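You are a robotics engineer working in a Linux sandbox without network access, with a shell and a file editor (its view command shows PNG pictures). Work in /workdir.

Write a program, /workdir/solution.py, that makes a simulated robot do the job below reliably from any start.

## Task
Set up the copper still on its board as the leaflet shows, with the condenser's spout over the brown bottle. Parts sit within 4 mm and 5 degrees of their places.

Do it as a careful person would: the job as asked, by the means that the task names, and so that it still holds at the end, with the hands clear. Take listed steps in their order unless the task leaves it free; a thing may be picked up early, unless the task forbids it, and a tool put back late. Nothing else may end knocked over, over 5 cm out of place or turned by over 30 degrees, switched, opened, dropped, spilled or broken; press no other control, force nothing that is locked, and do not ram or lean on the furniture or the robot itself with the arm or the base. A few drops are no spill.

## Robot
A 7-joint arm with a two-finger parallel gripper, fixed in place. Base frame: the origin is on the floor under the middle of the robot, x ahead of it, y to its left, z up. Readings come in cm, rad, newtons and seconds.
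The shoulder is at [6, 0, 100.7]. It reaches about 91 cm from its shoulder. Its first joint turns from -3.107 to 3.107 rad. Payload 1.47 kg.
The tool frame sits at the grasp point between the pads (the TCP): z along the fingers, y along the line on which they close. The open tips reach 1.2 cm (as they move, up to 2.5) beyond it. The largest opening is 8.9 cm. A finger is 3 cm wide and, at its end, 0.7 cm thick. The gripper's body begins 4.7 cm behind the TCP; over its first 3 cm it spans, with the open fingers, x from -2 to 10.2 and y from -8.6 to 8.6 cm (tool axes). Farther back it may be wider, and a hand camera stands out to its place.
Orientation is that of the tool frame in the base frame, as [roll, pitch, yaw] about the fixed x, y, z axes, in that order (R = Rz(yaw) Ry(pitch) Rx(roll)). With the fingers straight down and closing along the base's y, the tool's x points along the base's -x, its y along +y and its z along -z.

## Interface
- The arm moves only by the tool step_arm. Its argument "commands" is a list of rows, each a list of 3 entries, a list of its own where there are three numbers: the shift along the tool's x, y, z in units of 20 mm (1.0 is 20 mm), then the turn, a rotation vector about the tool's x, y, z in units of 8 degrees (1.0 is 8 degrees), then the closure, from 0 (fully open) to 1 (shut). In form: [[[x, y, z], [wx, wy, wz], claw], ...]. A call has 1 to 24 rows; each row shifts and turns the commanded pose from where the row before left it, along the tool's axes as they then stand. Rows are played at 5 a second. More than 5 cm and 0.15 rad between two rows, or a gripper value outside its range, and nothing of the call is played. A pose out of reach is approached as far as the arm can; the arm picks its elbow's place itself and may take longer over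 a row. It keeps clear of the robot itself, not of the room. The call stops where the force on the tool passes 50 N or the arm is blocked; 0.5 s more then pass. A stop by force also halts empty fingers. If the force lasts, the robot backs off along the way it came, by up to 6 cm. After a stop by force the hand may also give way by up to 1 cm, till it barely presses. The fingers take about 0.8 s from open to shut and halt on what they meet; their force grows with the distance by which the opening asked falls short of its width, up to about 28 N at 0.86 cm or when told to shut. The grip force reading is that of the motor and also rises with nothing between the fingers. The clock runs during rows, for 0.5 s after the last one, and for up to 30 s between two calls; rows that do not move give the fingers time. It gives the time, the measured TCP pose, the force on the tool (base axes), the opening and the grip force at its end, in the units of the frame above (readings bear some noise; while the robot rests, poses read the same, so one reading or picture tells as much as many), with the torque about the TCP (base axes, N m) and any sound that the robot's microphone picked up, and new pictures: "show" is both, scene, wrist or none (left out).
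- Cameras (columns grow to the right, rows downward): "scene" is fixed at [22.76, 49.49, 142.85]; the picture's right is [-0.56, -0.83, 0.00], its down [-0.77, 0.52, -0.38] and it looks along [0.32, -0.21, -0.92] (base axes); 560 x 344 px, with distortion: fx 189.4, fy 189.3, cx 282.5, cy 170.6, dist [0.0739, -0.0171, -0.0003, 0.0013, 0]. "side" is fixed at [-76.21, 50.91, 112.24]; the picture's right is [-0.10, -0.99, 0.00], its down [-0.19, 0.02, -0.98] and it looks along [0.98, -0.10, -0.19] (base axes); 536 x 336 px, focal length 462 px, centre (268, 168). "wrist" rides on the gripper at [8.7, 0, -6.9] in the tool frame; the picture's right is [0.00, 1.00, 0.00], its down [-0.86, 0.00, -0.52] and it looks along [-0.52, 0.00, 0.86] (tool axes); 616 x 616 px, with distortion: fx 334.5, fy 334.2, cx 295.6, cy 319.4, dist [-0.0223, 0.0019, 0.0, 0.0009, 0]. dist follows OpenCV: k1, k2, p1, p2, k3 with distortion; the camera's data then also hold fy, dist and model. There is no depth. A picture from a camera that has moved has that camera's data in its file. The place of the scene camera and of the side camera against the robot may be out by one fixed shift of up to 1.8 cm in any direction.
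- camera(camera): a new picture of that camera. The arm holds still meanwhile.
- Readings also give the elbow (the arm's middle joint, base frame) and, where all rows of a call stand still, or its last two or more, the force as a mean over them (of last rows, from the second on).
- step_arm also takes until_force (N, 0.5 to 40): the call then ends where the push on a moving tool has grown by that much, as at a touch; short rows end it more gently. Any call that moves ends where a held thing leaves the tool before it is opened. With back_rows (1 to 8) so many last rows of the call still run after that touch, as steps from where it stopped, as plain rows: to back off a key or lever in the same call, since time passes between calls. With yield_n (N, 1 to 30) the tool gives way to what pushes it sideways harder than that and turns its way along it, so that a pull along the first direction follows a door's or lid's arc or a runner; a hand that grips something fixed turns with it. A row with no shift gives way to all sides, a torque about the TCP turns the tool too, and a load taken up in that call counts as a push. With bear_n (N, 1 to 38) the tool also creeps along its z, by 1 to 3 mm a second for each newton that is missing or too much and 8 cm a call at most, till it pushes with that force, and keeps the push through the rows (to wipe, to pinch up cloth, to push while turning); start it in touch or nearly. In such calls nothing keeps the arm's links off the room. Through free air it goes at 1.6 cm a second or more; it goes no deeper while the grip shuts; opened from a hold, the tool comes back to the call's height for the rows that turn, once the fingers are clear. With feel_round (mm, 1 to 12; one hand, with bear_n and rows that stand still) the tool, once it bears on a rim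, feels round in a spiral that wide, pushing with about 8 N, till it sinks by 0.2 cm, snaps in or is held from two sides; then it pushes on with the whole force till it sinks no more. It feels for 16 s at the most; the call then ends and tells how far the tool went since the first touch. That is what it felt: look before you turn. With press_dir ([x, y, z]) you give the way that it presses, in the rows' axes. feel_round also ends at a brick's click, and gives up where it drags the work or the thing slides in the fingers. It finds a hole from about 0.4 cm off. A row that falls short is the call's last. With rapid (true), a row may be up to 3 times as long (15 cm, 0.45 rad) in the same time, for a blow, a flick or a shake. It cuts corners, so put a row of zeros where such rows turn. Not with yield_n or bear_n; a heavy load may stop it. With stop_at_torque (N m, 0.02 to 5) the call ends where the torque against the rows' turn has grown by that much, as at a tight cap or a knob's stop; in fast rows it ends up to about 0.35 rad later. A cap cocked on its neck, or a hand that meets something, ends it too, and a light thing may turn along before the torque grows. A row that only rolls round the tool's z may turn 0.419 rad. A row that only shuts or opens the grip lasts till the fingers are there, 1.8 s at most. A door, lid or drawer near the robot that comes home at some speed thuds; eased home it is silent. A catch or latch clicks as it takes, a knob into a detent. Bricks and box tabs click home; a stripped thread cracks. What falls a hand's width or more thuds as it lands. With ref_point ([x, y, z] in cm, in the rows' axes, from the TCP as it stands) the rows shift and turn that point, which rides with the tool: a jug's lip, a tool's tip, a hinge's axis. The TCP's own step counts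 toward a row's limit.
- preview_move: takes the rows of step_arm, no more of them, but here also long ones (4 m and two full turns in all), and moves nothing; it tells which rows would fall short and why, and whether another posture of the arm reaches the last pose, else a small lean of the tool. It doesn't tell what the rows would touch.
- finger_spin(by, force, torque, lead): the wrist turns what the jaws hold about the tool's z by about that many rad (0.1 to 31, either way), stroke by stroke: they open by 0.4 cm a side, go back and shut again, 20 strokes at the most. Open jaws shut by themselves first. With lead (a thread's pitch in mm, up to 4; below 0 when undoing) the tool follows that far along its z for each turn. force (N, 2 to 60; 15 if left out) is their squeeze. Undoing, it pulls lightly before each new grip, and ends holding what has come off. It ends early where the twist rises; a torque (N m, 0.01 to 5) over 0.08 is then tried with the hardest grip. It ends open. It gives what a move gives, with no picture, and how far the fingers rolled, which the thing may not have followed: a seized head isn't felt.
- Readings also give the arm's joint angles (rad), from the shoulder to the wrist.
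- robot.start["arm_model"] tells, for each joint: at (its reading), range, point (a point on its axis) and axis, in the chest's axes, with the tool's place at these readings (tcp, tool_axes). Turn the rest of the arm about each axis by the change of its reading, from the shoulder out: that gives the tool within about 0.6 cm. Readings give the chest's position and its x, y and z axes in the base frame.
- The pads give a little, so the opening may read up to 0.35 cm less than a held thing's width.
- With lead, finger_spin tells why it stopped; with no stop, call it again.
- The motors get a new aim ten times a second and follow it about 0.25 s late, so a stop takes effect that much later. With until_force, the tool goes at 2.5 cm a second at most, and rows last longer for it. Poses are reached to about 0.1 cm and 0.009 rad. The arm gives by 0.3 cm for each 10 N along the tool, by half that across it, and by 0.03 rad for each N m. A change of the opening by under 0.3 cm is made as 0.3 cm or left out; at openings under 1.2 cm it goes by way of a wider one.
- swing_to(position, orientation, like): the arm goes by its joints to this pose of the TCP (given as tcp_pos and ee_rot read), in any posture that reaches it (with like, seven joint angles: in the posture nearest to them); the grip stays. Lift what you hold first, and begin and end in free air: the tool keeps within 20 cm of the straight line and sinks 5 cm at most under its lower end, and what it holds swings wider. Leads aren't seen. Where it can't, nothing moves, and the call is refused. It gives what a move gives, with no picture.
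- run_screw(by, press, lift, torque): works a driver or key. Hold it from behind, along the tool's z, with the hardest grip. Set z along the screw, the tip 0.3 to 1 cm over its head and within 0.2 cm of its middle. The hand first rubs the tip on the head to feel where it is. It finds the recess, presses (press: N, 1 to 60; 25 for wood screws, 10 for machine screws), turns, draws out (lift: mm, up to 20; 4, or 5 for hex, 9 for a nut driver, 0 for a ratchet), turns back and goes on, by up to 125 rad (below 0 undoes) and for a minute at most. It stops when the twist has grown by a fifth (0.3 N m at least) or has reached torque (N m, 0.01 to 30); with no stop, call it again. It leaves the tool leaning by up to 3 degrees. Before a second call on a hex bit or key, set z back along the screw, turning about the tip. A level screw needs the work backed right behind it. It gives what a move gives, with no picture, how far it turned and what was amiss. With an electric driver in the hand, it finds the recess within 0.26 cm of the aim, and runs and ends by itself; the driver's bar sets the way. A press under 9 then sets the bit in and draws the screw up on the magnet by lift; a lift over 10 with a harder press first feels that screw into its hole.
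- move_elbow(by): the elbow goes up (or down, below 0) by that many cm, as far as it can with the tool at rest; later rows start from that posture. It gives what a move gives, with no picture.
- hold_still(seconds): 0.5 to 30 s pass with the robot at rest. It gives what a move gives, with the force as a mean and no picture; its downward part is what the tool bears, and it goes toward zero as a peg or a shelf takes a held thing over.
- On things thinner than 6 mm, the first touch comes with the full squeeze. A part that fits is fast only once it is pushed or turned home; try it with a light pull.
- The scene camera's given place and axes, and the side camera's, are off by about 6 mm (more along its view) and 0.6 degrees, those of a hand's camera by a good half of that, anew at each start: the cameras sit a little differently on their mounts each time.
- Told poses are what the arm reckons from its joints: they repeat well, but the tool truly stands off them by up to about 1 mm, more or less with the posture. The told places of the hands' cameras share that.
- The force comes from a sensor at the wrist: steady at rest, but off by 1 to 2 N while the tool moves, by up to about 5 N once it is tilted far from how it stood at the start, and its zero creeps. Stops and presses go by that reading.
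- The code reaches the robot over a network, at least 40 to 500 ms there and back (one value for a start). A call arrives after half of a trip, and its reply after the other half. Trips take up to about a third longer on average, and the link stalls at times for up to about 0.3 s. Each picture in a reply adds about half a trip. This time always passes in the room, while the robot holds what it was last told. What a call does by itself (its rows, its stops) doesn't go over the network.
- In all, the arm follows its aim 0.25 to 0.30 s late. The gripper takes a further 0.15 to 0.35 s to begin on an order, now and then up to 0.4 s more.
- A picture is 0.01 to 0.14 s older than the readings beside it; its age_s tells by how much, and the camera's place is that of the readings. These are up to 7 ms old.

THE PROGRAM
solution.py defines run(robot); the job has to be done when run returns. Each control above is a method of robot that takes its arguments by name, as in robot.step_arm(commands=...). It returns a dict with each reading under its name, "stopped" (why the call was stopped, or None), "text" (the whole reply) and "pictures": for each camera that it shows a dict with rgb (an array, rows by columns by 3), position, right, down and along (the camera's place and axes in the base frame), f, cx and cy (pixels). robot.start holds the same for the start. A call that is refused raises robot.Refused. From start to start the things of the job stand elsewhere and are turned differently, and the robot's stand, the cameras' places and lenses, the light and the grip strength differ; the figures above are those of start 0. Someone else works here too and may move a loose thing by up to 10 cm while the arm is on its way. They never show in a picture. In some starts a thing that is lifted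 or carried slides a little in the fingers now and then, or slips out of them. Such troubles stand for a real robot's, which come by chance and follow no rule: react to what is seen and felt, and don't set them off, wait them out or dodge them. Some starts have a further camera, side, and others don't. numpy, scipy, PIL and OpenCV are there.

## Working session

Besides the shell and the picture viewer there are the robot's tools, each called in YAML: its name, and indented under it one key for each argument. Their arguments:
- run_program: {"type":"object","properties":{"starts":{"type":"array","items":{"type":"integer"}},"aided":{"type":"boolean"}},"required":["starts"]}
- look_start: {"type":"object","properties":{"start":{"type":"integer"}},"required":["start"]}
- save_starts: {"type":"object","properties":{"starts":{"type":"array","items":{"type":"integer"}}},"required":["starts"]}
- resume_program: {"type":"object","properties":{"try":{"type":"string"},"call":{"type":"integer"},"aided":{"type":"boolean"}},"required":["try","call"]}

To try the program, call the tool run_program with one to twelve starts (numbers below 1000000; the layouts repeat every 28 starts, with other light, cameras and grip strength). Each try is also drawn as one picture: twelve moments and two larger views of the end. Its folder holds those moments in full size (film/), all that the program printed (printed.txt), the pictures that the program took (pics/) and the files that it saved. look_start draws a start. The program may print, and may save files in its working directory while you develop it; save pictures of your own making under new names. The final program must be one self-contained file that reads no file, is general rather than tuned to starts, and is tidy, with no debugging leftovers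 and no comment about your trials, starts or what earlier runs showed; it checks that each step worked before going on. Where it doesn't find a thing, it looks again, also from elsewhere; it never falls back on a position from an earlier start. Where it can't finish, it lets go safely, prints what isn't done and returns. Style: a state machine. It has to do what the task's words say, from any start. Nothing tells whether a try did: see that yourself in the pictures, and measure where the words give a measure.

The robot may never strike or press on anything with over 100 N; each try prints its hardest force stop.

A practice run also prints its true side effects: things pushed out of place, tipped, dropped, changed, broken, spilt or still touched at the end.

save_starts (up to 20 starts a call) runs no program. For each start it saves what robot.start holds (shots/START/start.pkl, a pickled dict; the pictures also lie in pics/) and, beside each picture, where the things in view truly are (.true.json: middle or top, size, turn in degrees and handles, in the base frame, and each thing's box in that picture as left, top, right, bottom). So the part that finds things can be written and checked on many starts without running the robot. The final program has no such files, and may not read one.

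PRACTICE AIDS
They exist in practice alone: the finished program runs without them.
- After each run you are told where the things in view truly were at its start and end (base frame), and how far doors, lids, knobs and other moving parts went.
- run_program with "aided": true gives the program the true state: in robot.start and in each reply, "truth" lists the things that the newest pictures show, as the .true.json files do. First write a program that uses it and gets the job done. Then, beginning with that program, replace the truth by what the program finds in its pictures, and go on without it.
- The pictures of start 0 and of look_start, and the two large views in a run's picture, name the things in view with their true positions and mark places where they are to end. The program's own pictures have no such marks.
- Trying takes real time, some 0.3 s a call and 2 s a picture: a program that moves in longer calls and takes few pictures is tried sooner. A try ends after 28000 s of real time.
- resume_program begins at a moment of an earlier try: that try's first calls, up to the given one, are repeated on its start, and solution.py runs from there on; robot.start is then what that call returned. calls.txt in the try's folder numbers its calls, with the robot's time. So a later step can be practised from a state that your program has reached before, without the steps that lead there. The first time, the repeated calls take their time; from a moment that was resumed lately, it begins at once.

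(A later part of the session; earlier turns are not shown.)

```bash
cd /workdir; wc -l src/*.py; cat src/10_geometry.py src/20_kit.py
```

```text
   284 src/10_geometry.py
   165 src/20_kit.py
   177 src/30_camera.py
    84 src/35_calibrate.py
    75 src/40_fit.py
   150 src/50_find.py
   286 src/55_bench.py
   186 src/60_arm.py
   133 src/70_plan.py
   156 src/75_grips.py
   496 src/80_job.py
     4 src/90_run.py
  2196 total
import copy
import itertools
from collections import Counter
from dataclasses import dataclass
from functools import cache, cached_property, reduce

import cv2
import numpy as np
from scipy.interpolate import CubicSpline
from scipy.ndimage import gaussian_filter
from scipy.optimize import least_squares
from scipy.sparse.csgraph import dijkstra
from scipy.spatial.transform import Rotation

# ---------------------------------------------------------------------------
# Geometry (cm and rad throughout)
# ---------------------------------------------------------------------------

UP = np.array([0.0, 0.0, 1.0])
rad = np.radians


def vec(*values):
    return np.array(values, float)


def norm(v):
    return np.sqrt(np.einsum("...i,...i->...", v, v))


def unit(v):
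    return v / np.maximum(norm(v), 1e-9)[..., None]


def wrap(angle):
    return (angle + np.pi) % (2 * np.pi) - np.pi


def rotation(vector):
    return cv2.Rodrigues(np.asarray(vector, float))[0]


def angle_between(a, b):
    return float(np.arctan2(norm(np.cross(a, b)), a @ b))


def turn_onto(a, b):
    """The least rotation that takes direction a to direction b."""
    axis = np.cross(a, b)
    if norm(axis) < 1e-6:
        axis = np.cross(a, vec(0.6, 0.8, 0.1))
    return rotation(unit(axis) * angle_between(a, b))


def level(heading, length=1.0):
    return length * vec(np.cos(heading), np.sin(heading), 0.0)


class Pose:
    def __init__(self, p=(0, 0, 0), R=None):
        self.p = np.array(p, float)
        self.R = np.eye(3) if R is None else np.array(R, float)

    @staticmethod
    def upright(p, yaw=0.0):
        return Pose(p, rotation(UP * yaw))

    def __call__(self, points):
        return np.asarray(points, float) @ self.R.T + self.p

    def __matmul__(self, other):
        return Pose(self(other.p), self.R @ other.R)

    def local(self, points):
        return (np.asarray(points, float) - self.p) @ self.R

    def inverse(self):
        return Pose(-self.p @ self.R, self.R.T)

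    def shifted(self, by):
        return Pose(self.p + by, self.R)

    def turned(self, R, about):
        return Pose(about + R @ (self.p - about), R @ self.R)

    def near(self, other, distance, angle):
        return norm(self.p - other.p) < distance and Rotation.from_matrix(self.R.T @ other.R).magnitude() < angle

    @property
    def axis(self):
        return self.R[:, 2]

    @property
    def yaw(self):
        return float(np.arctan2(self.R[1, 0], self.R[0, 0]))

    @property
    def lean(self):
        return angle_between(self.axis, UP)


def subdivide(points, spacing):
    """A polyline with points added so that no piece is longer than spacing."""
    points = np.asarray(points, float)
    pieces = [np.linspace(a, b, int(np.ceil(norm(b - a) / spacing - 1e-6)), endpoint=False)
              for a, b in zip(points, points[1:])]
    return np.vstack(pieces + [points[-1:]])


def curve(*points):
    """A smooth line through the points."""
    points = np.array(points, float)
    length = np.r_[0, np.cumsum(norm(np.diff(points, axis=0)))]
    return list(CubicSpline(length, points)(np.linspace(0, length[-1], int(length[-1] / 0.3) + 2)))


def circles(rings, spacing):
    """Points round (radius, height) rings: the ring of each, and its way out and along."""
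    counts = np.clip((2 * np.pi * rings[:, 0] / spacing).astype(int), 12, 72) * (rings[:, 0] > 0.05)
    ring = np.repeat(np.arange(len(rings)), counts)
    phi = np.concatenate([np.arange(n) * 2 * np.pi / max(n, 1) for n in counts])
    out = np.c_[np.cos(phi), np.sin(phi), 0 * phi]
    return out * rings[ring, :1] + UP * rings[ring, 1:], ring, out, np.cross(UP, out)


class Lathe:
    """A solid of revolution about z. Its (radius, height) outline runs up the outside."""

    CELL = 0.025

    def __init__(self, material, outline, at=(0, 0, 0)):
        self.material, self.at = material, vec(*at)
        self.outline = outline = np.array(outline, float)
        self.ring = subdivide(np.vstack([outline, outline[:1]]), 0.35)[:-1]
        step = np.roll(self.ring, -1, 0) - self.ring
        self.middle, self.way = self.ring + step / 2, unit(step)
        self.normal = self.way[:, ::-1] * [1, -1]
        self.corner = np.sum(self.way * np.roll(self.way, 1, 0), 1) < np.cos(rad(33))
        self.rim = circles(self.ring, 0.3)
        reach, low, high = outline[:, 0].max(), outline[:, 1].min(), outline[:, 1].max()
        self.box = self.at + [[-reach, -reach, low], [reach, reach, high]]
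        self.origin = vec(0, low - 2)
        solid = np.zeros((int((high - low + 4) / self.CELL), int((reach + 2) / self.CELL)), np.uint8)
        cv2.fillPoly(solid, [np.round((outline - self.origin) / self.CELL).astype(np.int32)], 1)
        self.field = self.CELL * (cv2.distanceTransform(1 - solid, cv2.DIST_L2, 5)
                                  - np.maximum(cv2.distanceTransform(solid, cv2.DIST_L2, 5) - 1, 0))

    def distance(self, points):
        q = points - self.at
        cell = np.stack([np.hypot(q[..., 0], q[..., 1]), q[..., 2] - self.origin[1]], -1) / self.CELL
        inside = np.clip(cell, 0, np.array(self.field.shape[::-1]) - 1)
        index = (inside + 0.5).astype(int)
        return self.field[index[..., 1], index[..., 0]] + norm(cell - inside) * self.CELL

    def contour(self, eye):
        """Points and tangents of the rims and of the outline seen from eye."""
        eye = eye - self.at
        points, ring, out, along = self.rim
        offset = self.normal[:, 1] * (eye[2] - self.middle[:, 1]) - self.normal[:, 0] * self.middle[:, 0]
        toward = out @ eye
        after = self.normal[ring, 0] * toward + offset[ring] > 0
        before = self.normal[ring - 1, 0] * toward + offset[ring - 1] > 0
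        shown = np.where(self.corner[ring], after | before, after != before)
        cosine = -offset / np.maximum(self.normal[:, 0] * np.hypot(eye[0], eye[1]), 1e-6)
        side = np.tile(np.flatnonzero((np.abs(cosine) < 1) & (self.normal[:, 0] > 0.2)), 2)
        phi = np.arctan2(eye[1], eye[0]) + np.arccos(cosine[side]) * np.repeat([1, -1], len(side) // 2)
        out = np.c_[np.cos(phi), np.sin(phi), 0 * phi]
        limb = out * self.middle[side, :1] + UP * self.middle[side, 1:]
        return (np.vstack([points[shown], limb]) + self.at,
                np.vstack([along[shown], out * self.way[side, :1] + UP * self.way[side, 1:]]))

    def surface(self):
        points, ring, out, _ = circles(self.middle[::2], 0.7)
        normal = self.normal[::2][ring]
        return points + self.at, out * normal[:, :1] + UP * normal[:, 1:]


class Tube:
    """A round bar along a polyline."""

    def __init__(self, material, radius, line):
        self.material, self.radius, self.line = material, radius, np.array(line, float)
        dense = subdivide(self.line, 0.3)
        self.middle, self.way = (dense[1:] + dense[:-1]) / 2, unit(np.diff(dense, axis=0))
        self.box = np.array([self.line.min(0) - radius, self.line.max(0) + radius])

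    def distance(self, points):
        start, step = self.line[:-1], np.diff(self.line, axis=0)
        q = points[..., None, :] - start
        share = np.clip(np.sum(q * step, -1) / np.sum(step * step, -1), 0, 1)
        return norm(q - share[..., None] * step).min(-1) - self.radius

    def contour(self, eye):
        across = unit(np.cross(self.way, eye - self.middle)) * self.radius
        return np.vstack([self.middle + across, self.middle - across]), np.vstack([self.way] * 2)

    def surface(self):
        middle, way = self.middle[::2], self.way[::2]
        u = unit(np.cross(way, vec(0.01, 1, 0)))
        normal = np.vstack([np.cos(a) * u + np.sin(a) * np.cross(way, u) for a in np.arange(6) * np.pi / 3])
        return np.tile(middle, (6, 1)) + self.radius * normal, normal


class Block:
    """A box between two corners."""

    def __init__(self, material, low, high, spacing=0.6):
        self.material, self.box, self.spacing = material, np.sort(np.array([low, high], float), 0), spacing

    def distance(self, points):
        q = np.abs(points - (self.box[1] + self.box[0]) / 2) - (self.box[1] - self.box[0]) / 2
        farthest = np.maximum(np.maximum(q[..., 0], q[..., 1]), q[..., 2])
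        return norm(np.maximum(q, 0)) + np.minimum(farthest, 0)

    def ticks(self, axis, spacing):
        edges = np.linspace(*self.box[:, axis], int(np.ceil(np.ptp(self.box[:, axis]) / spacing)) + 1)
        return (edges[1:] + edges[:-1]) / 2

    def contour(self, eye):
        lines = [np.array(list(itertools.product(
            *[self.ticks(k, self.spacing) if k == axis else self.box[:, k] for k in range(3)])))
            for axis in range(3)]
        return np.vstack(lines), np.repeat(np.eye(3), [len(line) for line in lines], 0)

    def surface(self):
        faces = [np.array(list(itertools.product(
            *[[self.box[end, k]] if k == axis else self.ticks(k, 2 * self.spacing) for k in range(3)])))
            for end in range(2) for axis in range(3)]
        return np.vstack(faces), np.repeat(np.vstack([-np.eye(3), np.eye(3)]), [len(f) for f in faces], 0)


class Shape:
    """A rigid thing made of solids."""

    def __init__(self, *solids):
        self.solids = solids
        corners = np.vstack([solid.box for solid in solids])
        self.bounds = Block(None, corners.min(0), corners.max(0))
        self.centre = self.bounds.box.mean(0)
        self.height = self.bounds.box[1, 2]
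        self.keyed = not all(isinstance(solid, Lathe) and not solid.at[:2].any() for solid in solids)  # not round
        skins = [solid.surface() for solid in solids]
        points, normals = (np.vstack(column) for column in zip(*skins))
        materials = np.repeat([solid.material for solid in solids], [len(skin[0]) for skin in skins])
        bare = self.distance(points + 0.08 * normals) > 0.02
        self.skin, self.normals, self.materials = points[bare], normals[bare], materials[bare]

    def distance(self, points, within=0.3):
        """Signed distance to the surface, cut off at within."""
        flat = points.reshape(-1, 3)
        result = np.full(len(flat), float(within))
        for solid in self.solids:
            x, y, z = ((flat > solid.box[0] - within) & (flat < solid.box[1] + within)).T
            near = np.flatnonzero(x & y & z)
            if len(near):
                result[near] = np.minimum(result[near], solid.distance(flat[near]))
        return result.reshape(points.shape[:-1])

    def hides(self, points, eye):
        """Which points this shape covers as seen from eye."""
        ray = unit(eye - points)
        with np.errstate(divide="ignore", invalid="ignore"):
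            crossing = (self.bounds.box[:, None] - points) / ray
        enter = np.maximum(np.nanmax(crossing.min(0), 1), 0.1)
        leave = np.minimum(np.nanmin(crossing.max(0), 1), norm(eye - points))
        through = np.flatnonzero(leave > enter)
        hidden = np.zeros(len(points), bool)
        if len(through):
            steps = enter[through, None] + (leave - enter)[through, None] * np.linspace(0, 1, 40) ** 1.4
            probes = points[through, None] + steps[..., None] * ray[through, None]
            hidden[through] = self.distance(probes, 0.0).min(1) < -0.04
        return hidden

    def contour(self, eye):
        points, tangents = (np.vstack(column) for column in zip(*[s.contour(eye) for s in self.solids]))
        shown = ~self.hides(points, eye) & (self.distance(points, 0.0) > -0.04)
        return points[shown], tangents[shown]

    def face(self, eye):
        """Surface points seen from eye: place, material and the area each shows."""
        area = np.sum(self.normals * unit(eye - self.skin), 1)
        front = np.flatnonzero(area > 0.25)
        front = front[~self.hides(self.skin[front], eye)]
        return self.skin[front], self.materials[front], area[front]


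# ---------------------------------------------------------------------------
# The kit. Each shape has its origin in the middle of its foot and z up.
# ---------------------------------------------------------------------------

WOOD, WALNUT, COPPER, BRASS, IRON, GLASS, PALE = range(7)
OPEN = 8.87  # the hand's largest opening


def rod(material, radius, low, high, at=(0, 0, 0)):
    return Lathe(material, [(0, low), (radius, low), (radius, high), (0, high)], at)


def sleeve(material, outer, inner, low, high, at=(0, 0, 0)):
    return Lathe(material, [(inner, low), (outer, low), (outer, high), (inner, high)], at)


BURNER = Shape(
    Lathe(BRASS, [(0, 0), (2.37, 0), (2.42, 1.9), (2.37, 2.14), (1.08, 2.7), (1.08, 3.42), (0, 3.42)]),
    rod(PALE, 0.32, 3.42, 4.26))
BOTTLE = Shape(
    Lathe(GLASS, [(0, 0), (1.84, 0), (1.81, 5.0), (1.1, 6.05), (1.09, 7.2), (0.83, 7.2), (0.83, 3), (0, 3)]))
STOVE = Shape(sleeve(IRON, 4.3, 3.95, 0, 5.6))
POT = Shape(
    Lathe(COPPER, [(0, 0), (3.7, 0), (3.7, 0.8),
                   *curve((4.45, 0.8), (4.84, 1.8), (4.92, 2.8), (4.43, 4.5), (2.8, 5.75)),
                   (2.8, 7.8), (2.62, 7.8), (2.5, 5.6), (1.87, 5.6), (1.87, 5.3), (4.4, 3.5), (0, 0.4)]))
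SIEVE = Shape(rod(PALE, 2.34, 0, 0.28), rod(PALE, 0.29, 0.28, 2.38), rod(BRASS, 0.68, 2.38, 3.58))
COLUMN = Shape(
    sleeve(BRASS, 2.35, 2.0, 0, 1.0),
    Lathe(COPPER, [(2.0, 1.0), (2.8, 1.0), (2.82, 5.2), (2.62, 5.2), (2.55, 4.7), (2.5, 1.3), (2.0, 1.3)]))
HEAD = Shape(
    rod(BRASS, 2.35, 0, 1.0),
    Lathe(COPPER, [(0, 1), *curve((2.86, 1), (3.3, 1.8), (3.42, 2.55), (3.0, 3.66), (2.04, 4.45), (1.13, 5.17)),
                   (0.97, 5.62), (0, 5.62)]),
    Lathe(BRASS, [(0, 5.62), (0.97, 5.62), (0.97, 7.22), (0.83, 7.22), (0.62, 6.8), (0.62, 5.7), (0, 5.7)]))
CUP = Shape(
    Lathe(COPPER, [(0, 0), (2.89, 0), (2.9, 6.6), (2.68, 6.6), (2.63, 0.4), (0, 0.4)]),
    Tube(BRASS, 0.3, [(2.9, 0, 1.8), (6.0, 0, 1.3), (6.7, 0, 0.9), (6.75, 0, 0.3)]))
COIL = Shape(
    sleeve(COPPER, 2.38, 1.88, 0, 5.22),
    Lathe(BRASS, [(0, 6.9), (0.97, 6.9), (0.97, 9.0), (0.83, 9.0), (0.65, 8.6), (0.65, 7.4), (0, 7.4)]))
PIPE = Shape(
    Tube(COPPER, 0.49, [(0, 0, 7.8), (0, 0, 8.55), (0.18, 0, 9.05), (0.65, 0, 9.32), (1.3, 0, 9.27), (10.55, 0, 5.93),
                        (11.15, 0, 5.55), (11.5, 0, 5.0), (11.6, 0, 4.45), (11.6, 0, 2.4)]),
    *[Lathe(BRASS, [(0, 0), (0.4, 0), (0.5, 0.7), (0.5, 2.0), (0, 2.0)], at) for at in ((0, 0, 5.38), (11.6, 0, 0))],
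    Lathe(BRASS, [(0, 9.3), (0.55, 9.3), (0.78, 9.75), (0.78, 11.8), (0.48, 11.8), (0.3, 11.4), (0.3, 9.6), (0, 9.6)],
          (1.55, 0, 0)))
DIAL = Shape(
    Lathe(PALE, [(0, 0), (0.19, 0.15), (0.19, 1.95), (0.58, 1.95), (0.58, 2.55), (1.46, 2.55), (1.46, 3.68), (0, 3.68)]))

# The board's frame: origin under its middle, y along it to the burner's ring, x to the leaflet.
PLANK = Shape(Block(WALNUT, (-6.0, -14, 0), (6.0, 14, 1.6), 1.0))
BIG_RING = Shape(Lathe(BRASS, [(2.55, 0), (3.83, 0), (3.8, 0.4), (3.62, 0.78), (2.78, 0.78), (2.58, 0.4)]))
SMALL_RING = Shape(Lathe(BRASS, [(2.02, 0), (2.3, 0), (2.3, 0.75), (2.18, 0.75), (2.02, 0.35)]))
STAND = Shape(Lathe(BRASS, [(0, 0), (1.97, 0), (1.97, 0.38), (0.88, 1.2), (0.88, 7.6), (3.5, 7.6), (3.5, 9.1),
                            (3.28, 9.1), (3.05, 8.5), (3.02, 8.1), (0, 8.1)]))
FITTINGS = {"plank": (PLANK, (0, 0, 0)), "big ring": (BIG_RING, (0, 7.35, 1.6)),
            "stand": (STAND, (0, -4.18, 1.6)), "small ring": (SMALL_RING, (0, -11.13, 1.6))}
BOARD = Shape(PLANK.solids[0], *[Lathe(BRASS, shape.solids[0].outline, at)
                                 for shape, at in FITTINGS.values() if shape is not PLANK])

# The rack, in the frame of the pipe that stands in it.
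RACK = Shape(
    Block(WALNUT, (-1.7, -1.7, -0.8), (18.4, 1.7, 0), 1.0),
    rod(WALNUT, 1.25, 0, 7.0), rod(WALNUT, 1.25, 0, 2.0, (11.6, 0, 0)), rod(WALNUT, 1.25, 0, 2.0, (16.7, 0, 0)))
# The parts that don't stand by themselves, and the poses in which the rack can hold them.
RACKED = {"pipe": [Pose.upright((0, 0, 0), yaw) for yaw in rad([0, 35, -35, 215, 145])],
          "thermometer": [Pose((16.7, 0, 0.05))]}

# The leaflet's frame: origin in the middle of its lower edge, y along that edge, z up its face.
LEAFLET = Shape(Block(PALE, (0, -21, 0), (0.4, 21, 30.5), 1.5))
LEAFLET_LEAN = rad(18.3)
LEAFLET_FOOT = Shape(Block(PALE, (0, -21, 0), (13, 21, 0.4), 5.0))

# What the arm keeps out of, in the board's frame. The surroundings: wall, window sill, counter and what is on it.
TABLE = Shape(Block(WOOD, (-22.8, -36.5, -5), (21.5, 37.2, 0), 50.0))
CLUTTER = Shape(Block(WOOD, (-22.8, -36.5, -5), (21.5, 37.2, 13), 50.0))
SURROUNDINGS = Shape(*[Block(WOOD, low, high, 50.0) for low, high in (
    ((21.4, -90, -5), (40, 90, 90)),
    ((15.4, 10.3, 21.7), (21.5, 90, 25.3)),
    ((-45, -90, -5), (21.5, -37.2, 18.4)),
    ((-35, -90, 18), (21.5, -46, 43)))])


@dataclass(frozen=True, eq=False)
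class Hold:
    """A stretch of a part that the fingers can take, from low to high along the z of a frame on the part.

    It is round about that z or, if flat, has two faces across the frame's y."""
    width: float
    low: float
    high: float
    frame: Pose = Pose()
    flat: bool = False

    @property
    def opening(self):
        return min(self.width + 1.6, OPEN)

    def fills(self, gap, leeway):
        """Whether shut fingers that stand so far apart are on it."""
        return abs(gap - self.width + 0.1) < min(leeway, 0.6 * self.width)


def from_below(height):
    return Pose(UP * height, rotation(vec(np.pi, 0, 0)))


def along(*ends):
    """The holds on a straight stretch of the pipe, from either end; x and z of the ends are given."""
    ends = [vec(x, 0, z) for x, z in ends]
    return [Hold(1.0, 0, norm(b - a), Pose(a, rotation(vec(0, np.arctan2(*(b - a)[::2]), 0))))
            for a, b in (ends, ends[::-1])]


def by_faces(thickness, low, high, height):
    """The holds on the two ends of a disc or drum whose middle is at that height."""
    frames = [Pose(UP * height, rotation(vec(way * np.pi / 2, 0, 0))) for way in (-1, 1)]
    return [Hold(thickness, low, high, frame, flat=True) for frame in frames]


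@dataclass(frozen=True)
class Part:
    name: str
    shape: Shape
    base: str  # what it goes on
    seat: float  # the height of its foot over the foot of its base
    depth: float  # how far it goes in
    holds: tuple  # the best first
    lies: float = rad(90)  # how far it leans when it rests on its side


PIPE_SPAN, WELL = 11.6, vec(1.55, 0, 0)
CUP_BODY, SPOUT = Shape(CUP.solids[0]), Shape(CUP.solids[1])

# In the leaflet's order.
PARTS = {part.name: part for part in (
    Part("burner", BURNER, "big ring", 0.0, 0.75,
         (Hold(4.84, 0.92, 2.0), Hold(4.84, 0, 2.0, from_below(2.0)))),
    Part("bottle", BOTTLE, "small ring", 0.0, 0.75,
         (Hold(3.7, 2.3, 5.0), Hold(3.7, 3.4, 5.0), Hold(2.16, 6.0, 7.2), Hold(3.7, 2.0, 5.0, from_below(5.0)))),
    Part("stove", STOVE, "big ring", 0.0, 0.75,
         (Hold(8.6, 2.6, 5.6), Hold(8.6, 3.8, 5.6), *by_faces(5.6, 2.6, 4.3, 2.8))),
    Part("pot", POT, "stove", 4.8, 0.8,
         (Hold(5.64, 5.95, 7.8),), rad(116)),
    Part("sieve", SIEVE, "pot", 5.6, 2.2,
         (Hold(1.36, 1.95, 3.58), Hold(1.36, 2.45, 3.58), Hold(4.68, -0.8, 0.28, from_below(0.28))), rad(117)),
    Part("column", COLUMN, "pot", 6.8, 1.0,
         (Hold(5.64, 1.9, 5.2), Hold(5.64, 3.2, 5.2), Hold(5.64, 1.2, 4.2, from_below(5.2)),
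          *by_faces(5.2, 1.0, 2.8, 2.6))),
    Part("head", HEAD, "column", 4.2, 1.0,
         (Hold(1.92, 5.4, 7.22), Hold(6.84, 1.6, 3.1), Hold(6.84, 3.7, 5.2, from_below(7.22))), rad(120)),
    Part("cup", CUP, "stand", 8.1, 1.0,
         (Hold(5.78, 3.0, 6.6), Hold(5.78, 4.5, 6.6), Hold(5.78, 2.5, 6.6, from_below(6.6)))),
    Part("coil", COIL, "cup", 0.4, 6.2,
         (Hold(1.92, 6.8, 9.0), Hold(1.92, 7.5, 9.0), Hold(4.76, 2.2, 5.2), Hold(4.76, 2.2, 5.2, from_below(5.2)))),
    Part("pipe", PIPE, "coil", 7.4, 2.1,
         (Hold(1.56, 10.15, 11.8, Pose(WELL)), *along((3.3, 8.55), (6.7, 7.32)), *along((6.7, 7.32), (10.5, 5.95)),
          *along((11.6, 0.3), (11.6, 4.6)), *along((0, 5.4), (0, 8.7)))),
    Part("thermometer", DIAL, "pipe", 9.8, 1.95,
         (Hold(2.94, 2.1, 3.68), Hold(2.94, 2.6, 3.68), Hold(2.94, 0.15, 1.13, from_below(3.68)),
          *by_faces(1.13, 0.72, 1.46, 3.115),
          Hold(0.38, 1.9, 3.6, from_below(3.68)), Hold(0.38, -1.2, 1.8), Hold(0.38, 0.3, 1.8))))}
```

```bash
cd /workdir; cat src/75_grips.py
```

```text
# ---------------------------------------------------------------------------
# Choosing a grip
# ---------------------------------------------------------------------------

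HEADINGS = rad(np.arange(0, 360, 10))
USUAL_TILTS = rad([0, 10, 20, 30])
ALL_TILTS = rad([-90, -80, -70, -60, -52, -45, -38, -30, -23, -15, 0, 10, 20, 30, 40, 50, 55, 60, 70, 80, 90])
SLANTS = rad([0, -25, 25])
STANDOFF = 6.0
EASY, HARD = 2.5, 7.0  # costs


@dataclass(eq=False)
class Pinch:
    """How the pads lie on a hold: tilted against its axis, with their leading corner past it by depth."""
    hold: Hold
    tilt: float
    depth: float
    rise: float  # that corner's height over the hold's low end

    @staticmethod
    def choices(hold, tilt, lying):
        """The deepest pinch and, for a lying part, shallow ones that stay above the table."""
        sin, cos, steep = abs(np.sin(tilt)), max(np.cos(tilt), 1e-6), abs(tilt) / rad(45)
        full = (1.5 + 1.4 * min(steep, 1)) * cos + np.clip(1.3 * steep - 1.3, 0, 0.9) * sin
        depths = hold.width / 2 + vec(0.5, 0.15, -0.14)
        return [Pinch(hold, tilt, full, 3 * sin)] + [Pinch(hold, tilt, depth, sin * min(depth / cos, 3))
                                                     for depth in depths if lying and depth < full - 0.2]

    @cached_property
    def hand(self):
        """The hand's pose in the hold's frame, with the camera on the side of x."""
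        side = np.copysign(1, self.tilt)
        corner = hand_pose((side * self.depth, 0, self.hold.low + self.rise), 0, self.tilt)
        return corner @ Pose((-1.5 * side, 0, -finger_reach(self.hold.width)))

    @cached_property
    def contact(self):
        """The length of the line along which a pad bears."""
        line = self.hand.local(np.linspace(UP * self.hold.low, UP * self.hold.high, 40))
        on_pad = (np.abs(line[:, 0]) < 1.5) & (line[:, 2] < finger_reach(self.hold.width))
        return on_pad.mean() * (self.hold.high - self.hold.low)


@dataclass(eq=False)
class Grip:
    pinch: Pinch
    heading: float  # about the hold's axis or, if that is flat, about the part's

    @property
    def hold(self):
        return self.pinch.hold

    @property
    def frame(self):
        turn = Pose.upright((0, 0, 0), self.heading)
        return turn @ self.hold.frame if self.hold.flat else self.hold.frame @ turn

    @cached_property
    def hand(self):
        """The hand's pose in the part's frame."""
        return self.frame @ self.pinch.hand


@cache
def grips_on(hold, tilt, lying):
    return [Grip(pinch, heading) for pinch in Pinch.choices(hold, tilt, lying) for heading in HEADINGS]


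@dataclass
class Handling:
    """A way to move a part: by which grip, and to which pose."""
    part: Part
    grip: Grip
    goal: Pose
    cost: float


def level_enough(hand):
    """Whether the fingers point somewhat down and close along a nearly level line."""
    return (np.abs(hand_angles(hand)[1:]) < rad([76, 20])).all()


class GripFinder:
    """Finds grips on a part among obstacles. It shuns hand poses at which the fingers didn't get hold."""

    def __init__(self, kin, part, obstacles, misses=()):
        self.kin, self.part, self.obstacles, self.misses = kin, part, obstacles, misses

    def descents(self, hands, hold, pose):
        """For hand poses at the part: the cost of coming in and working the fingers, and the slant to come in at."""
        def add(costs, width, back, slant, least):
            able = np.flatnonzero(np.isfinite(costs))
            poses, balls = [backed(hands[i], back, slant) for i in able], hand_balls(width)
            if poses:
                gaps, cost = Planner(self.kin, balls, self.obstacles).rate(poses, 0.5)
                own = Planner(self.kin, balls, [Thing(self.part.shape, pose)]).gaps(poses)[0]
                free = (gaps >= least) & (own > (-0.25 if width == hold.width else 0.05))
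                costs[able] += np.where(free, cost / 3, np.inf)
            return costs

        there = add(add(np.zeros(len(hands)), hold.opening, 0, 0, 0.1), hold.width, 0, 0, 0.05)
        ways = []
        for slant in SLANTS:
            costs = np.where(ways[0] < there + 0.2, np.inf, there + 0.2) if ways else there.copy()
            ways.append(add(add(costs, hold.opening, STANDOFF / 2, slant, 0.2), hold.opening, STANDOFF, slant, 0.4))
        return np.min(ways, 0), SLANTS[np.argmin(ways, 0)]

    def demerit(self, grip, hand):
        """What speaks against a grip, apart from the room round it."""
        (_, tilt, roll), rank = hand_angles(hand), self.part.holds.index(grip.hold)
        crosswise = self.part.shape is PIPE and rank == 0 and np.cos(grip.heading) ** 2
        return (0.3 * min(rank, 3) + 0.5 * (tilt / rad(45) - 0.35) ** 2 + (roll / rad(12)) ** 2 + 2 * crosswise
                + 0.5 * max(1.2 - grip.pinch.contact, 0) + 3 * max(0.9 - grip.pinch.depth, 0)
                + 3 * sum(hand.near(miss, 2, rad(14)) for miss in self.misses))

    def usable(self, grips, pose):
        """Those of the grips by which the hand can take, or leave, the part at that pose, with their costs."""
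        found = {}
        for hold in self.part.holds:
            hands = {grip: pose @ grip.hand for grip in grips if grip.hold is hold}
            hands = {grip: hand for grip, hand in hands.items() if level_enough(hand)}
            for (grip, hand), cost in zip(hands.items(), self.descents(list(hands.values()), hold, pose)[0]):
                if np.isfinite(cost):
                    found[grip] = cost + self.demerit(grip, hand)
        return found

    def best_handling(self, pose, places, keyed):
        """The best way to take the part at pose and to leave it at one of the places, or None.

        Unless keyed, it may end turned about its own axis."""
        best = None
        for holds, tilts in ((self.part.holds[:1], USUAL_TILTS), (self.part.holds, ALL_TILTS)):
            grips = [grip for hold in holds for tilt in ([0.0] if hold.flat else tilts)
                     for grip in grips_on(hold, tilt, pose.lean > FALLEN and not hold.flat)]
            taken = self.usable(grips, pose)
            pinches = {grip.pinch for grip in taken}
            grips = taken if keyed else [grip for grip in grips if grip.pinch in pinches]
            for place in places if taken else ():
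                for (a, taking), (b, leaving) in itertools.product(taken.items(), self.usable(grips, place).items()):
                    if a is b or (a.pinch is b.pinch and not keyed):
                        turn = angle_between(pose.R @ a.hand.R[:, 1], place.R @ b.hand.R[:, 1])
                        if not best or taking + leaving + 0.1 * turn < best.cost:
                            best = Handling(self.part, a, place @ b.hand @ a.hand.inverse(), taking + leaving + 0.1 * turn)
                if best and best.cost < EASY:
                    return best
        return best


def laden_balls(width, held):
    """The hand's balls, and points on the thing that it holds (given in the tool frame)."""
    skin = held.pose(held.shape.skin)
    skin = skin[np.unique(np.round(skin / 1.2), axis=0, return_index=True)[1]]
    return np.vstack([hand_balls(width), np.c_[skin, np.zeros(len(skin))]])
```

```bash
cd /workdir; cat src/80_job.py src/90_run.py
```

```text
# ---------------------------------------------------------------------------
# The job
# ---------------------------------------------------------------------------

# Where to look for the board from: turns of the arm about its shoulder, round after round.
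LOOKOUTS = rad([[-5, 25, 55], [70, 40, 10], [-20, -45, -70], [85, 110, 135]])
# Where to look for the parts: x and y in the board's frame, the hand's heading against the board, its tilt.
SURVEYS = ([(-8, -24, -60, 30), (-4, -24, 20, 20), (-12, 0, 0, 15), (-2, 0, 70, 30),
            (6, 22, 50, 35), (-8, 24, -30, 20), (4, 12, -50, 30)],
           [(10, 26, 0, 40), (-10, 26, 60, 20), (-12, 10, -60, 20), (0, -4, 0, 40),
            (-12, -10, 60, 20), (0, -18, -30, 40), (-8, -30, -20, 10)])
# Sideways shifts (cm) with which to try again where a part lands on a rim.
NUDGES = [vec(0, 0, 0)] + [level(angle, size) for size in (0.15, 0.3) for angle in rad([0, 180, 90, 270])]
TOUCH, PUSH = 4.0, 7.0  # N
SEATED = 0.35
TWISTED = 0.3  # the upper arm's roll from which the elbow is set upright again


class Job:
    """A state machine: each state is a method that does one step, checks it and returns the next state."""

    def __init__(self, robot):
        self.arm = Arm(robot)
        self.kin = self.arm.kin
        self.bench = None
        self.part = self.grip = self.goal = None  # what is being moved, how, and where to
        self.parking = False  # whether the goal is only a spot on the table
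        self.held = None  # the thing in the fingers, in the tool frame
        self.taken = None  # that thing's pose in the tool frame, and the hand's pose, as the fingers shut
        self.misses = []  # hand poses at which they didn't get hold
        self.unsure = False  # whether the part was let go higher than expected
        self.views = []
        self.lost = []  # where parts were last seen
        self.vetted = {}  # parts, as they stood, that will still be within reach at their turn
        self.tries = Counter()
        self.problem = None

    def run(self):
        state = self.find_board
        while state:
            try:
                state = state()
            except Exception as error:
                state = self.fail(f"{type(error).__name__} in {state.__name__}: {error}")

    # Helpers

    def again(self, what, limit):
        """Count a try; False once there have been too many."""
        self.tries[what] += 1
        return self.tries[what] <= limit

    def fail(self, problem):
        self.problem = self.problem or problem
        return self.give_up if self.again("give up", 3) else self.report

    def lose(self, names):
        """Forget where these parts are, and with them all that stood on them."""
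        bench, names = self.bench, set(names)
        for name, part in PARTS.items():
            if name in names or (name in bench.fixed and names.intersection(bench.bases(part))):
                names.add(name)
                bench.fixed.discard(name)
                self.lost.append(bench.things.pop(name).centre)
        self.bench.shaken |= names
        return self.look_again

    def planner(self):
        balls = laden_balls(self.arm.width, self.held) if self.held else hand_balls(self.arm.opening)
        return Planner(self.kin, balls, self.bench.obstacles())

    def go(self, *goals):
        """Go to the first of the goals to which there is a free way; False if the hand didn't get there."""
        arm, planner = self.arm, self.planner()
        ways = (planner.route(arm.aim, goal, margin) for margin in (2.0, 0.8) for goal in goals)
        way = next(filter(None, ways), [])
        for stop in way:
            if abs(arm.joints[2]) > TWISTED and planner.may_swing(arm.joints, arm.aim):
                arm.swing(arm.aim)
            if not self.intact() or not arm.travel(stop):
                return False
        return bool(way)

    def look_at(self, target, distance, heading, tilt):
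        """A list with a picture of the target, empty if the hand finds no place to take it from."""
        return [self.arm.look()] if self.go(*self.planner().vantages(target, distance, heading, tilt)[:4]) else []

    def look_round(self, target, distance):
        bearing = self.kin.azimuth(target)
        return sum((self.look_at(target, distance, bearing + rad(turn), rad(tilt))
                    for turn, tilt in ((-70, 5), (0, 45), (70, 5))), [])

    def finder(self, bench, part):
        return GripFinder(self.kin, part, bench.obstacles(part.name), self.misses)

    def standoff(self, hand):
        """The pose from which the hand comes in to the part, or to which it leaves."""
        pose = self.bench.things[self.part.name].pose
        return backed(hand, STANDOFF, self.finder(self.bench, self.part).descents([hand], self.grip.hold, pose)[1][0])

    def held_thing(self, hand):
        return Thing(self.held.shape, hand @ self.held.pose)

    def intact(self):
        """False if the fingers have lost what they held."""
        return not self.held or self.grip.hold.fills(self.arm.width, 0.6)

    def gauge(self, view):
        """Note it if the view shows that the part has slid or swung in the fingers."""
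        (pose, then), hand, others = self.taken, view.tool, self.bench.others()
        downs = [-UP, -hand.R @ then.R[2]] if angle_between(hand.R[2], then.R[2]) > rad(15) else [-UP]
        loose = self.part.name in self.bench.shaken and self.part.shape is not DIAL
        fit = slid(Thing(self.part.shape, hand @ pose), view, downs, others, loose)
        unmoved = refine(self.held_thing(hand), [view], UNMOVED, others)
        if clarity(fit, [view], others) > 1.3 * clarity(unmoved, [view], others):
            self.held = Thing(fit.shape, hand.inverse() @ fit.pose)

    def seated_hand(self):
        """The hand's pose when what it holds is at its goal."""
        place = self.goal if self.parking else self.bench.place(self.part)
        if not self.parking and not self.part.shape.keyed:
            place = Pose.upright(place.p, self.goal.yaw)
        return place @ self.held.pose.inverse()

    # Finding things

    def find_board(self):
        arm, kin = self.arm, self.kin
        if not self.again("board", len(LOOKOUTS)):
            return self.fail("the board is nowhere to be seen")
        high = kin.shoulder[2] + 17
        arm.travel(arm.aim.shifted(UP * max(high - arm.aim.p[2], 0)))
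        turns = LOOKOUTS[self.tries["board"] - 1]
        for turn in sorted(turns, reverse=bool(kin.azimuth(arm.aim.p) > turns[1])):
            arm.swing(hand_pose(kin.around(turn, 44, high), turn, rad(31)))
            self.views.append(arm.look())
        height = table_height(calibrate(arm.mount, self.views))
        frame = height and find_board(self.views, height, kin.around(turns[1], 45, 0))
        if not frame:
            return self.find_board
        self.bench = Bench(frame)
        return self.survey

    def survey(self):
        bench, first = self.bench, not self.tries["survey"]
        stops = SURVEYS[self.tries["survey"] % len(SURVEYS)]
        self.tries["survey"] += 1
        bench.cluttered, views = True, []
        if (bench.frame.local(self.arm.aim.p)[1] > 0) != (stops[0][1] > 0):
            stops = stops[::-1]
        for x, y, heading, tilt in stops:
            views += self.look_at(bench.frame((x, y, 3)), 34, bench.frame.yaw + rad(heading), rad(tilt))
        if first:
            calibrate(self.arm.mount, self.views + views)
            bench.measure_fixtures(self.views + views)
        self.views = views
        return self.identify

    def look_again(self):
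        """Look round the places where parts were last seen."""
        bench, places = self.bench, self.lost
        if not self.again("lost", 15):
            return self.fail("parts keep getting lost")
        self.go(Planner(self.kin, hand_balls(OPEN), bench.obstacles()).hover(self.arm.aim, 0))
        self.arm.grip(OPEN)
        bench.cluttered, self.lost, self.views = True, [], []
        for i, place in enumerate(places):
            if all(norm((place - other)[:2]) > 8 for other in places[:i]):
                self.views += self.look_round(place * [1, 1, 0] + UP * (bench.table + 4), 32)
        gone = bench.gone(PARTS, self.views)
        if gone:
            self.lose(gone)
            self.lost = []
        return self.identify

    def identify(self):
        """Find the missing parts in the last pictures, and look closely at the doubtful ones."""
        bench, seen = self.bench, []
        for part, thing in bench.search(self.views):
            if part.name not in bench.things and len(seen) < 4 and all(norm(thing.centre - p) > 3 for p in seen):
                seen.append(thing.centre)
                bench.search(self.look_round(thing.centre, 25), LIKELY, thing.centre)
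        if bench.missing() and self.again(("missing", bench.missing()[0].name), 2):
            return self.survey
        bench.cluttered, self.views = False, []
        return self.choose

    # Deciding

    def way_to_place(self, bench, name):
        part = PARTS[name]
        return self.finder(bench, part).best_handling(bench.things[name].pose, [bench.place(part)], part.shape.keyed)

    def way_to_park(self, bench, name):
        """The best way to stand a part on a free spot or, if it has fallen awkwardly, to lay it there."""
        part, pose, robot = PARTS[name], bench.things[name].pose, self.kin.shoulder

        def way_to_stand(start, room):
            return self.finder(room, part).best_handling(start, room.stands(part, robot), part.shape is PIPE)

        stand = way_to_stand(pose, bench)
        if pose.lean < FALLEN or stand and (stand.cost < HARD or self.tries["laid", name]):
            return stand
        future, berths = bench.at_turn_of(name), bench.berths(part, pose, robot)
        berths = list(itertools.islice((berth for berth in berths if way_to_stand(berth, future)), 3)) or berths
        lay = self.finder(bench, part).best_handling(pose, berths, part.shape.keyed)
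        if stand or lay:
            return lay if lay and not (stand and stand.cost < lay.cost + 2) else stand
        return self.finder(bench, part).best_handling(pose, bench.shifts(part, pose, robot), part.shape.keyed)

    def rescue(self):
        """A handling that moves a part away before the growing still shuts it in, or None."""
        bench = self.bench
        for name in bench.loose()[1:]:
            thing = bench.things.get(name)
            if thing and self.vetted.get(name) is not thing and bench.things["plank"].distance(thing.centre, 9) < 9:
                later = self.way_to_place(bench.at_turn_of(name), name)
                if later and later.cost < HARD:
                    self.vetted[name] = thing
                    continue
                now = self.way_to_park(bench, name)
                if now and not (later and later.cost < now.cost + 1) and self.again(("rescue", name), 6):
                    return now
        return None

    def make_room(self, name):
        """A handling that parks the part for a new grip, or else a neighbour that is in the hand's way."""
        bench = self.bench
        found, centre = self.way_to_park(bench, name), bench.things[name].centre
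        neighbours = [other for other in bench.loose() if other != name and other in bench.things]
        for other in sorted(neighbours, key=lambda other: norm(bench.things[other].centre - centre))[:3]:
            aside = not found and self.way_to_park(bench, other)
            if aside and self.way_to_park(bench.with_part(other, aside.goal), name):
                return aside
        return found

    def choose(self):
        bench = self.bench
        if self.problem:
            return self.give_up
        if not bench.loose():
            return self.inspect
        part = PARTS[bench.loose()[0]]
        if part.name not in bench.things:
            return self.fail(f"the {part.name} is nowhere to be seen")
        if bench.in_place(part, rad(2.5 if self.tries[part.name] < 3 else 4)):
            bench.fixed.add(part.name)
            return self.choose
        rescue = self.rescue()
        if not rescue and not self.again(part.name, 12):
            return self.fail(f"the {part.name} doesn't get to its place")
        lying = bench.things[part.name].pose.lean > FALLEN and part.shape is not DIAL
        direct = None if rescue or lying else self.way_to_place(bench, part.name)
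        handling = rescue or direct or self.make_room(part.name)
        if not handling:
            return self.fail(f"the hand has no room to take the {part.name}")
        self.part, self.grip, self.goal, self.parking = handling.part, handling.grip, handling.goal, not direct
        return self.approach

    # Moving a part

    def approach(self):
        """Come near in two steps, and see each time that the part and its neighbours are where they were."""
        arm, bench, name = self.arm, self.bench, self.part.name
        thing, arm.opening = bench.things[name], self.grip.hold.opening
        heading, tilt, _ = hand_angles(thing.pose @ self.grip.hand)
        views = self.look_at(thing.centre, 27, heading + rad(30), max(tilt, rad(10)))
        if name in self.bench.shaken:
            views += self.look_at(thing.centre, 22, heading - rad(60), rad(40))
        gone = bench.gone(bench.loose(), views[-1:])
        if gone:
            return self.lose(gone)
        if name in self.bench.shaken and views:
            bench.things[name] = bench.relocated(name, views) or thing
            if angle_between(bench.things[name].pose.axis, thing.pose.axis) > rad(7) and self.again(("askew", name), 3):
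                return self.choose
        if not self.go(self.standoff(bench.things[name].pose @ self.grip.hand)):
            return self.lose([name])
        self.views = views + [arm.look()]
        if not self.confirm():
            return self.lose([name])
        pose = bench.things[name].pose
        cramped = np.isinf(self.finder(bench, self.part).descents([pose @ self.grip.hand], self.grip.hold, pose)[0][0])
        return self.choose if cramped and self.again(("cramped", name), 2) else self.reach

    def confirm(self):
        """Whether the newest view shows the part where it was; its pose is then refined by all the views."""
        bench, name = self.bench, self.part.name
        fit = bench.refitted(name, self.views[-1:]) and bench.refitted(name, self.views)
        bench.things[name] = fit or bench.things[name]
        return bool(fit)

    def reach(self):
        """Bring the open fingers round the part."""
        arm = self.arm
        hand = self.bench.things[self.part.name].pose @ self.grip.hand
        outside = self.standoff(hand)
        if arm.travel(outside) and (arm.creep(hand, 0.4, TOUCH) or arm.pose.near(hand, 0.4, 0.05)):
            self.views.append(arm.look())
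            if self.confirm():
                return self.grasp
        self.misses.append(hand)
        arm.travel(outside, 1.5)
        return self.lose([self.part.name])

    def grasp(self):
        arm, hold, name = self.arm, self.grip.hold, self.part.name
        arm.grip(hold.width + 0.5)
        arm.grip(hold.width - 1.1)
        if not hold.fills(arm.width, 0.45):
            self.misses.append(arm.aim)
            arm.grip(hold.opening)
            arm.travel(self.standoff(arm.aim), 1.5)
            return self.lose([name])
        pose = arm.pose.inverse() @ self.bench.things.pop(name).pose
        middle, axis = (pose @ self.grip.frame)(UP * (hold.low + hold.high) / 2), (pose @ self.grip.frame).axis
        pose = pose.turned(turn_onto(axis, axis * [1, 0, 1]), middle)  # the pads square and centre it
        self.held = Thing(self.part.shape, pose.shifted(vec(0, -middle[1], 0)))
        self.taken, self.unsure, self.tries["carry"] = (self.held.pose, arm.pose), False, 0
        return self.lift

    def lift(self):
        """Raise the part straight up till it is clear of what it stood on or in."""
        arm, planner = self.arm, self.planner()
        poses = [arm.aim.shifted(UP * rise) for rise in np.arange(0.8, self.part.depth + 1.7, 0.4)]
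        gaps = np.minimum(planner.rate(poses)[0], 0.7)
        arm.creep(poses[int(np.argmax(gaps > gaps.max() - 0.05))], 0.4, 20)
        return self.dropped if not self.intact() else self.put_down if self.parking else self.carry

    def dropped(self):
        self.lost.append(self.held_thing(self.arm.pose).centre)
        self.bench.shaken.add(self.part.name)
        self.held, self.tries["laid", self.part.name] = None, 0
        self.arm.grip(self.grip.hold.opening)
        return self.look_again

    def peeks(self, view, side):
        """Poses to one side of the part's place from which its base shows past it, the best first."""
        bench, planner = self.bench, self.planner()
        hover = planner.hover(self.seated_hand(), self.part.depth + 2)
        heading = hand_angles(hover)[0]
        poses = [hover.shifted(level(heading, -back) + level(heading + np.pi / 2, side * aside) + UP * up)
                 for back in (-3, 1, 5, 9) for aside in (3, 7) for up in (0, 4)]
        poses = [pose for pose, gap in zip(poses, planner.rate(poses, 0.3)[0]) if gap > 1.2]

        def worth(pose):
            shares = [share_in_sight(bench.things[name], view.imagined(pose), bench.others(name) + [self.held_thing(pose)])
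                      for name in bench.bases(self.part)]
            return min(shares) - 0.02 * norm(pose.p - hover.p)
        return sorted(poses, key=worth, reverse=True)

    def carry(self):
        """Bring the part near its place, and take a picture of it and its base from either side."""
        if not self.again("carry", 2):
            return self.set_aside
        views = []
        for side in (-1, 1):
            arrived = self.go(*self.peeks(self.views[-1], side)[:3])
            if not self.intact():
                return self.dropped
            if arrived:
                views.append(self.arm.look())
        if not views:
            return self.carry
        self.views = views
        return self.align

    def align(self):
        """Measure how the part sits in the fingers and where its base stands."""
        bench = self.bench
        self.gauge(self.views[-1])
        views = [view.without(self.held_thing(view.tool)) for view in self.views]
        for name in bench.bases(self.part):
            fit = bench.refitted(name, views)
            if not fit:
                return self.carry
            bench.things[name] = fit
        return self.seat

    def seat(self):
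        """Lower the part onto its base."""
        if self.go(self.planner().hover(self.seated_hand(), self.part.depth + 2)) and self.insert():
            return self.release
        return self.carry if self.intact() else self.dropped

    def insert(self):
        """Lower the part till it bears, with nudges if it lands on a rim. True if it has gone in by its depth."""
        arm, depth = self.arm, self.part.depth
        for count, nudge in enumerate(NUDGES):
            aim = self.seated_hand().shifted(nudge)
            if arm.travel(aim.shifted(UP * (depth + (0.5 if count else 1.2))), 1.2) and self.intact():
                arm.creep(aim.shifted(UP * -0.6), 0.12, PUSH)
            if not self.intact():
                return False
            if self.proud() > SEATED and count % 4 == 0:
                self.gauge(arm.look())
            self.unsure = abs(self.proud()) > SEATED
            if self.proud() < np.clip(depth - 1, SEATED, 1.2):
                return True
            arm.creep(arm.aim.shifted(UP * 0.6), 0.3, 20)
        arm.travel(self.seated_hand().shifted(UP * (depth + 2)), 1.2)
        return False

    def proud(self):
        """How much higher the part is than its goal."""
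        return self.arm.pose.p[2] - self.seated_hand().p[2]

    def set_aside(self):
        """Choose a spot on the table for the part in the fingers."""
        bench, part, robot = self.bench, self.part, self.kin.shoulder
        if not self.again("set aside", 12):
            return self.fail(f"the {part.name} can't be put down")
        spots = bench.stands(part, robot) + bench.berths(part, self.held_thing(self.arm.aim).pose, robot)
        for spot in spots[self.tries["put down", part.name] % len(spots):]:
            spins = HEADINGS[:1 if part.shape is PIPE or part.shape.keyed and spot.lean > FALLEN else None]
            goals = [spot @ Pose.upright((0, 0, 0), spin) for spin in spins]
            hands = [goal @ self.held.pose.inverse() for goal in goals]
            costs = self.finder(bench, part).descents(hands, self.grip.hold, spot)[0]
            costs += [0.005 * self.planner().effort(self.arm.aim, hand) if level_enough(hand) else np.inf for hand in hands]
            if np.isfinite(costs.min()):
                self.goal, self.parking = goals[costs.argmin()], True
                return self.put_down
        return self.fail(f"there is no room for the {part.name}")

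    def put_down(self):
        """Lower the part onto the table, or into the rack."""
        arm, bench, name = self.arm, self.bench, self.part.name
        racked = name in RACKED and self.goal.lean < FALLEN
        if self.go(self.planner().hover(self.seated_hand(), 2 + racked * self.part.depth)) and self.intact():
            view = arm.look()
            self.gauge(view)
            if racked:
                rack = bench.refitted("rack", [view.without(self.held_thing(view.tool))]) or bench.things["rack"]
                self.goal, bench.things["rack"] = rack.pose @ bench.things["rack"].pose.inverse() @ self.goal, rack
                if self.insert():
                    return self.release
            elif arm.travel(self.seated_hand().shifted(UP * 1.5), 1.2):
                arm.creep(self.seated_hand().shifted(UP * -1.0), 0.12, TOUCH)
                if self.intact() and self.proud() < 1.2:
                    self.tries["laid", name] = int(self.goal.lean > FALLEN)
                    return self.release
        self.tries["put down", name] += 1
        return self.set_aside if self.intact() else self.dropped

    def release(self):
        arm = self.arm
        self.bench.things[self.part.name] = self.held_thing(self.seated_hand())
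        self.held = None
        arm.grip(self.grip.hold.opening)
        arm.travel(self.standoff(arm.aim), 1.5)
        return self.check

    def check(self):
        """See that the part stands where it was put; if that is in doubt, see from all sides how it stands."""
        bench, name = self.bench, self.part.name
        thing, views = bench.things[name], [self.arm.look()]
        fit = bench.refitted(name, views)
        if not fit or not fit.pose.near(thing.pose, 0.35, 0.05) or self.unsure or self.part.shape is CUP:
            fit = bench.relocated(name, views + self.look_round(thing.centre, 24))
        if not fit:
            return self.lose([name])
        bench.things[name] = fit
        if fit.upright and self.part.shape is not DIAL:
            self.bench.shaken.discard(name)
        return self.choose

    # Ending

    def inspect(self):
        """Look the whole still over."""
        gone = self.bench.gone(PARTS, self.look_round(self.bench.frame((0, 1, 16)), 36))
        return self.lose(gone) if gone else self.withdraw

    def give_up(self):
        if self.held and self.tries["give up"] == 1:
            return self.set_aside
        if self.held:
            self.arm.creep(self.arm.aim.shifted(UP * (self.bench.table - self.arm.aim.p[2])), 0.4, TOUCH)
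            self.held = None
            self.arm.grip(self.grip.hold.opening)
        return self.withdraw if self.bench else self.report

    def withdraw(self):
        kin = self.kin
        azimuth = kin.azimuth(self.bench.frame.p)
        self.go(hand_pose(kin.around(azimuth, 34, kin.shoulder[2] + 15), azimuth, rad(10)))
        return self.report

    def report(self):
        if self.problem:
            print(f"Not in place: {', '.join(self.bench.loose() if self.bench else PARTS)}. Reason: {self.problem}.")
        else:
            print("The still is set up.")
        return None


def run(robot):
    Job(robot).run()
```

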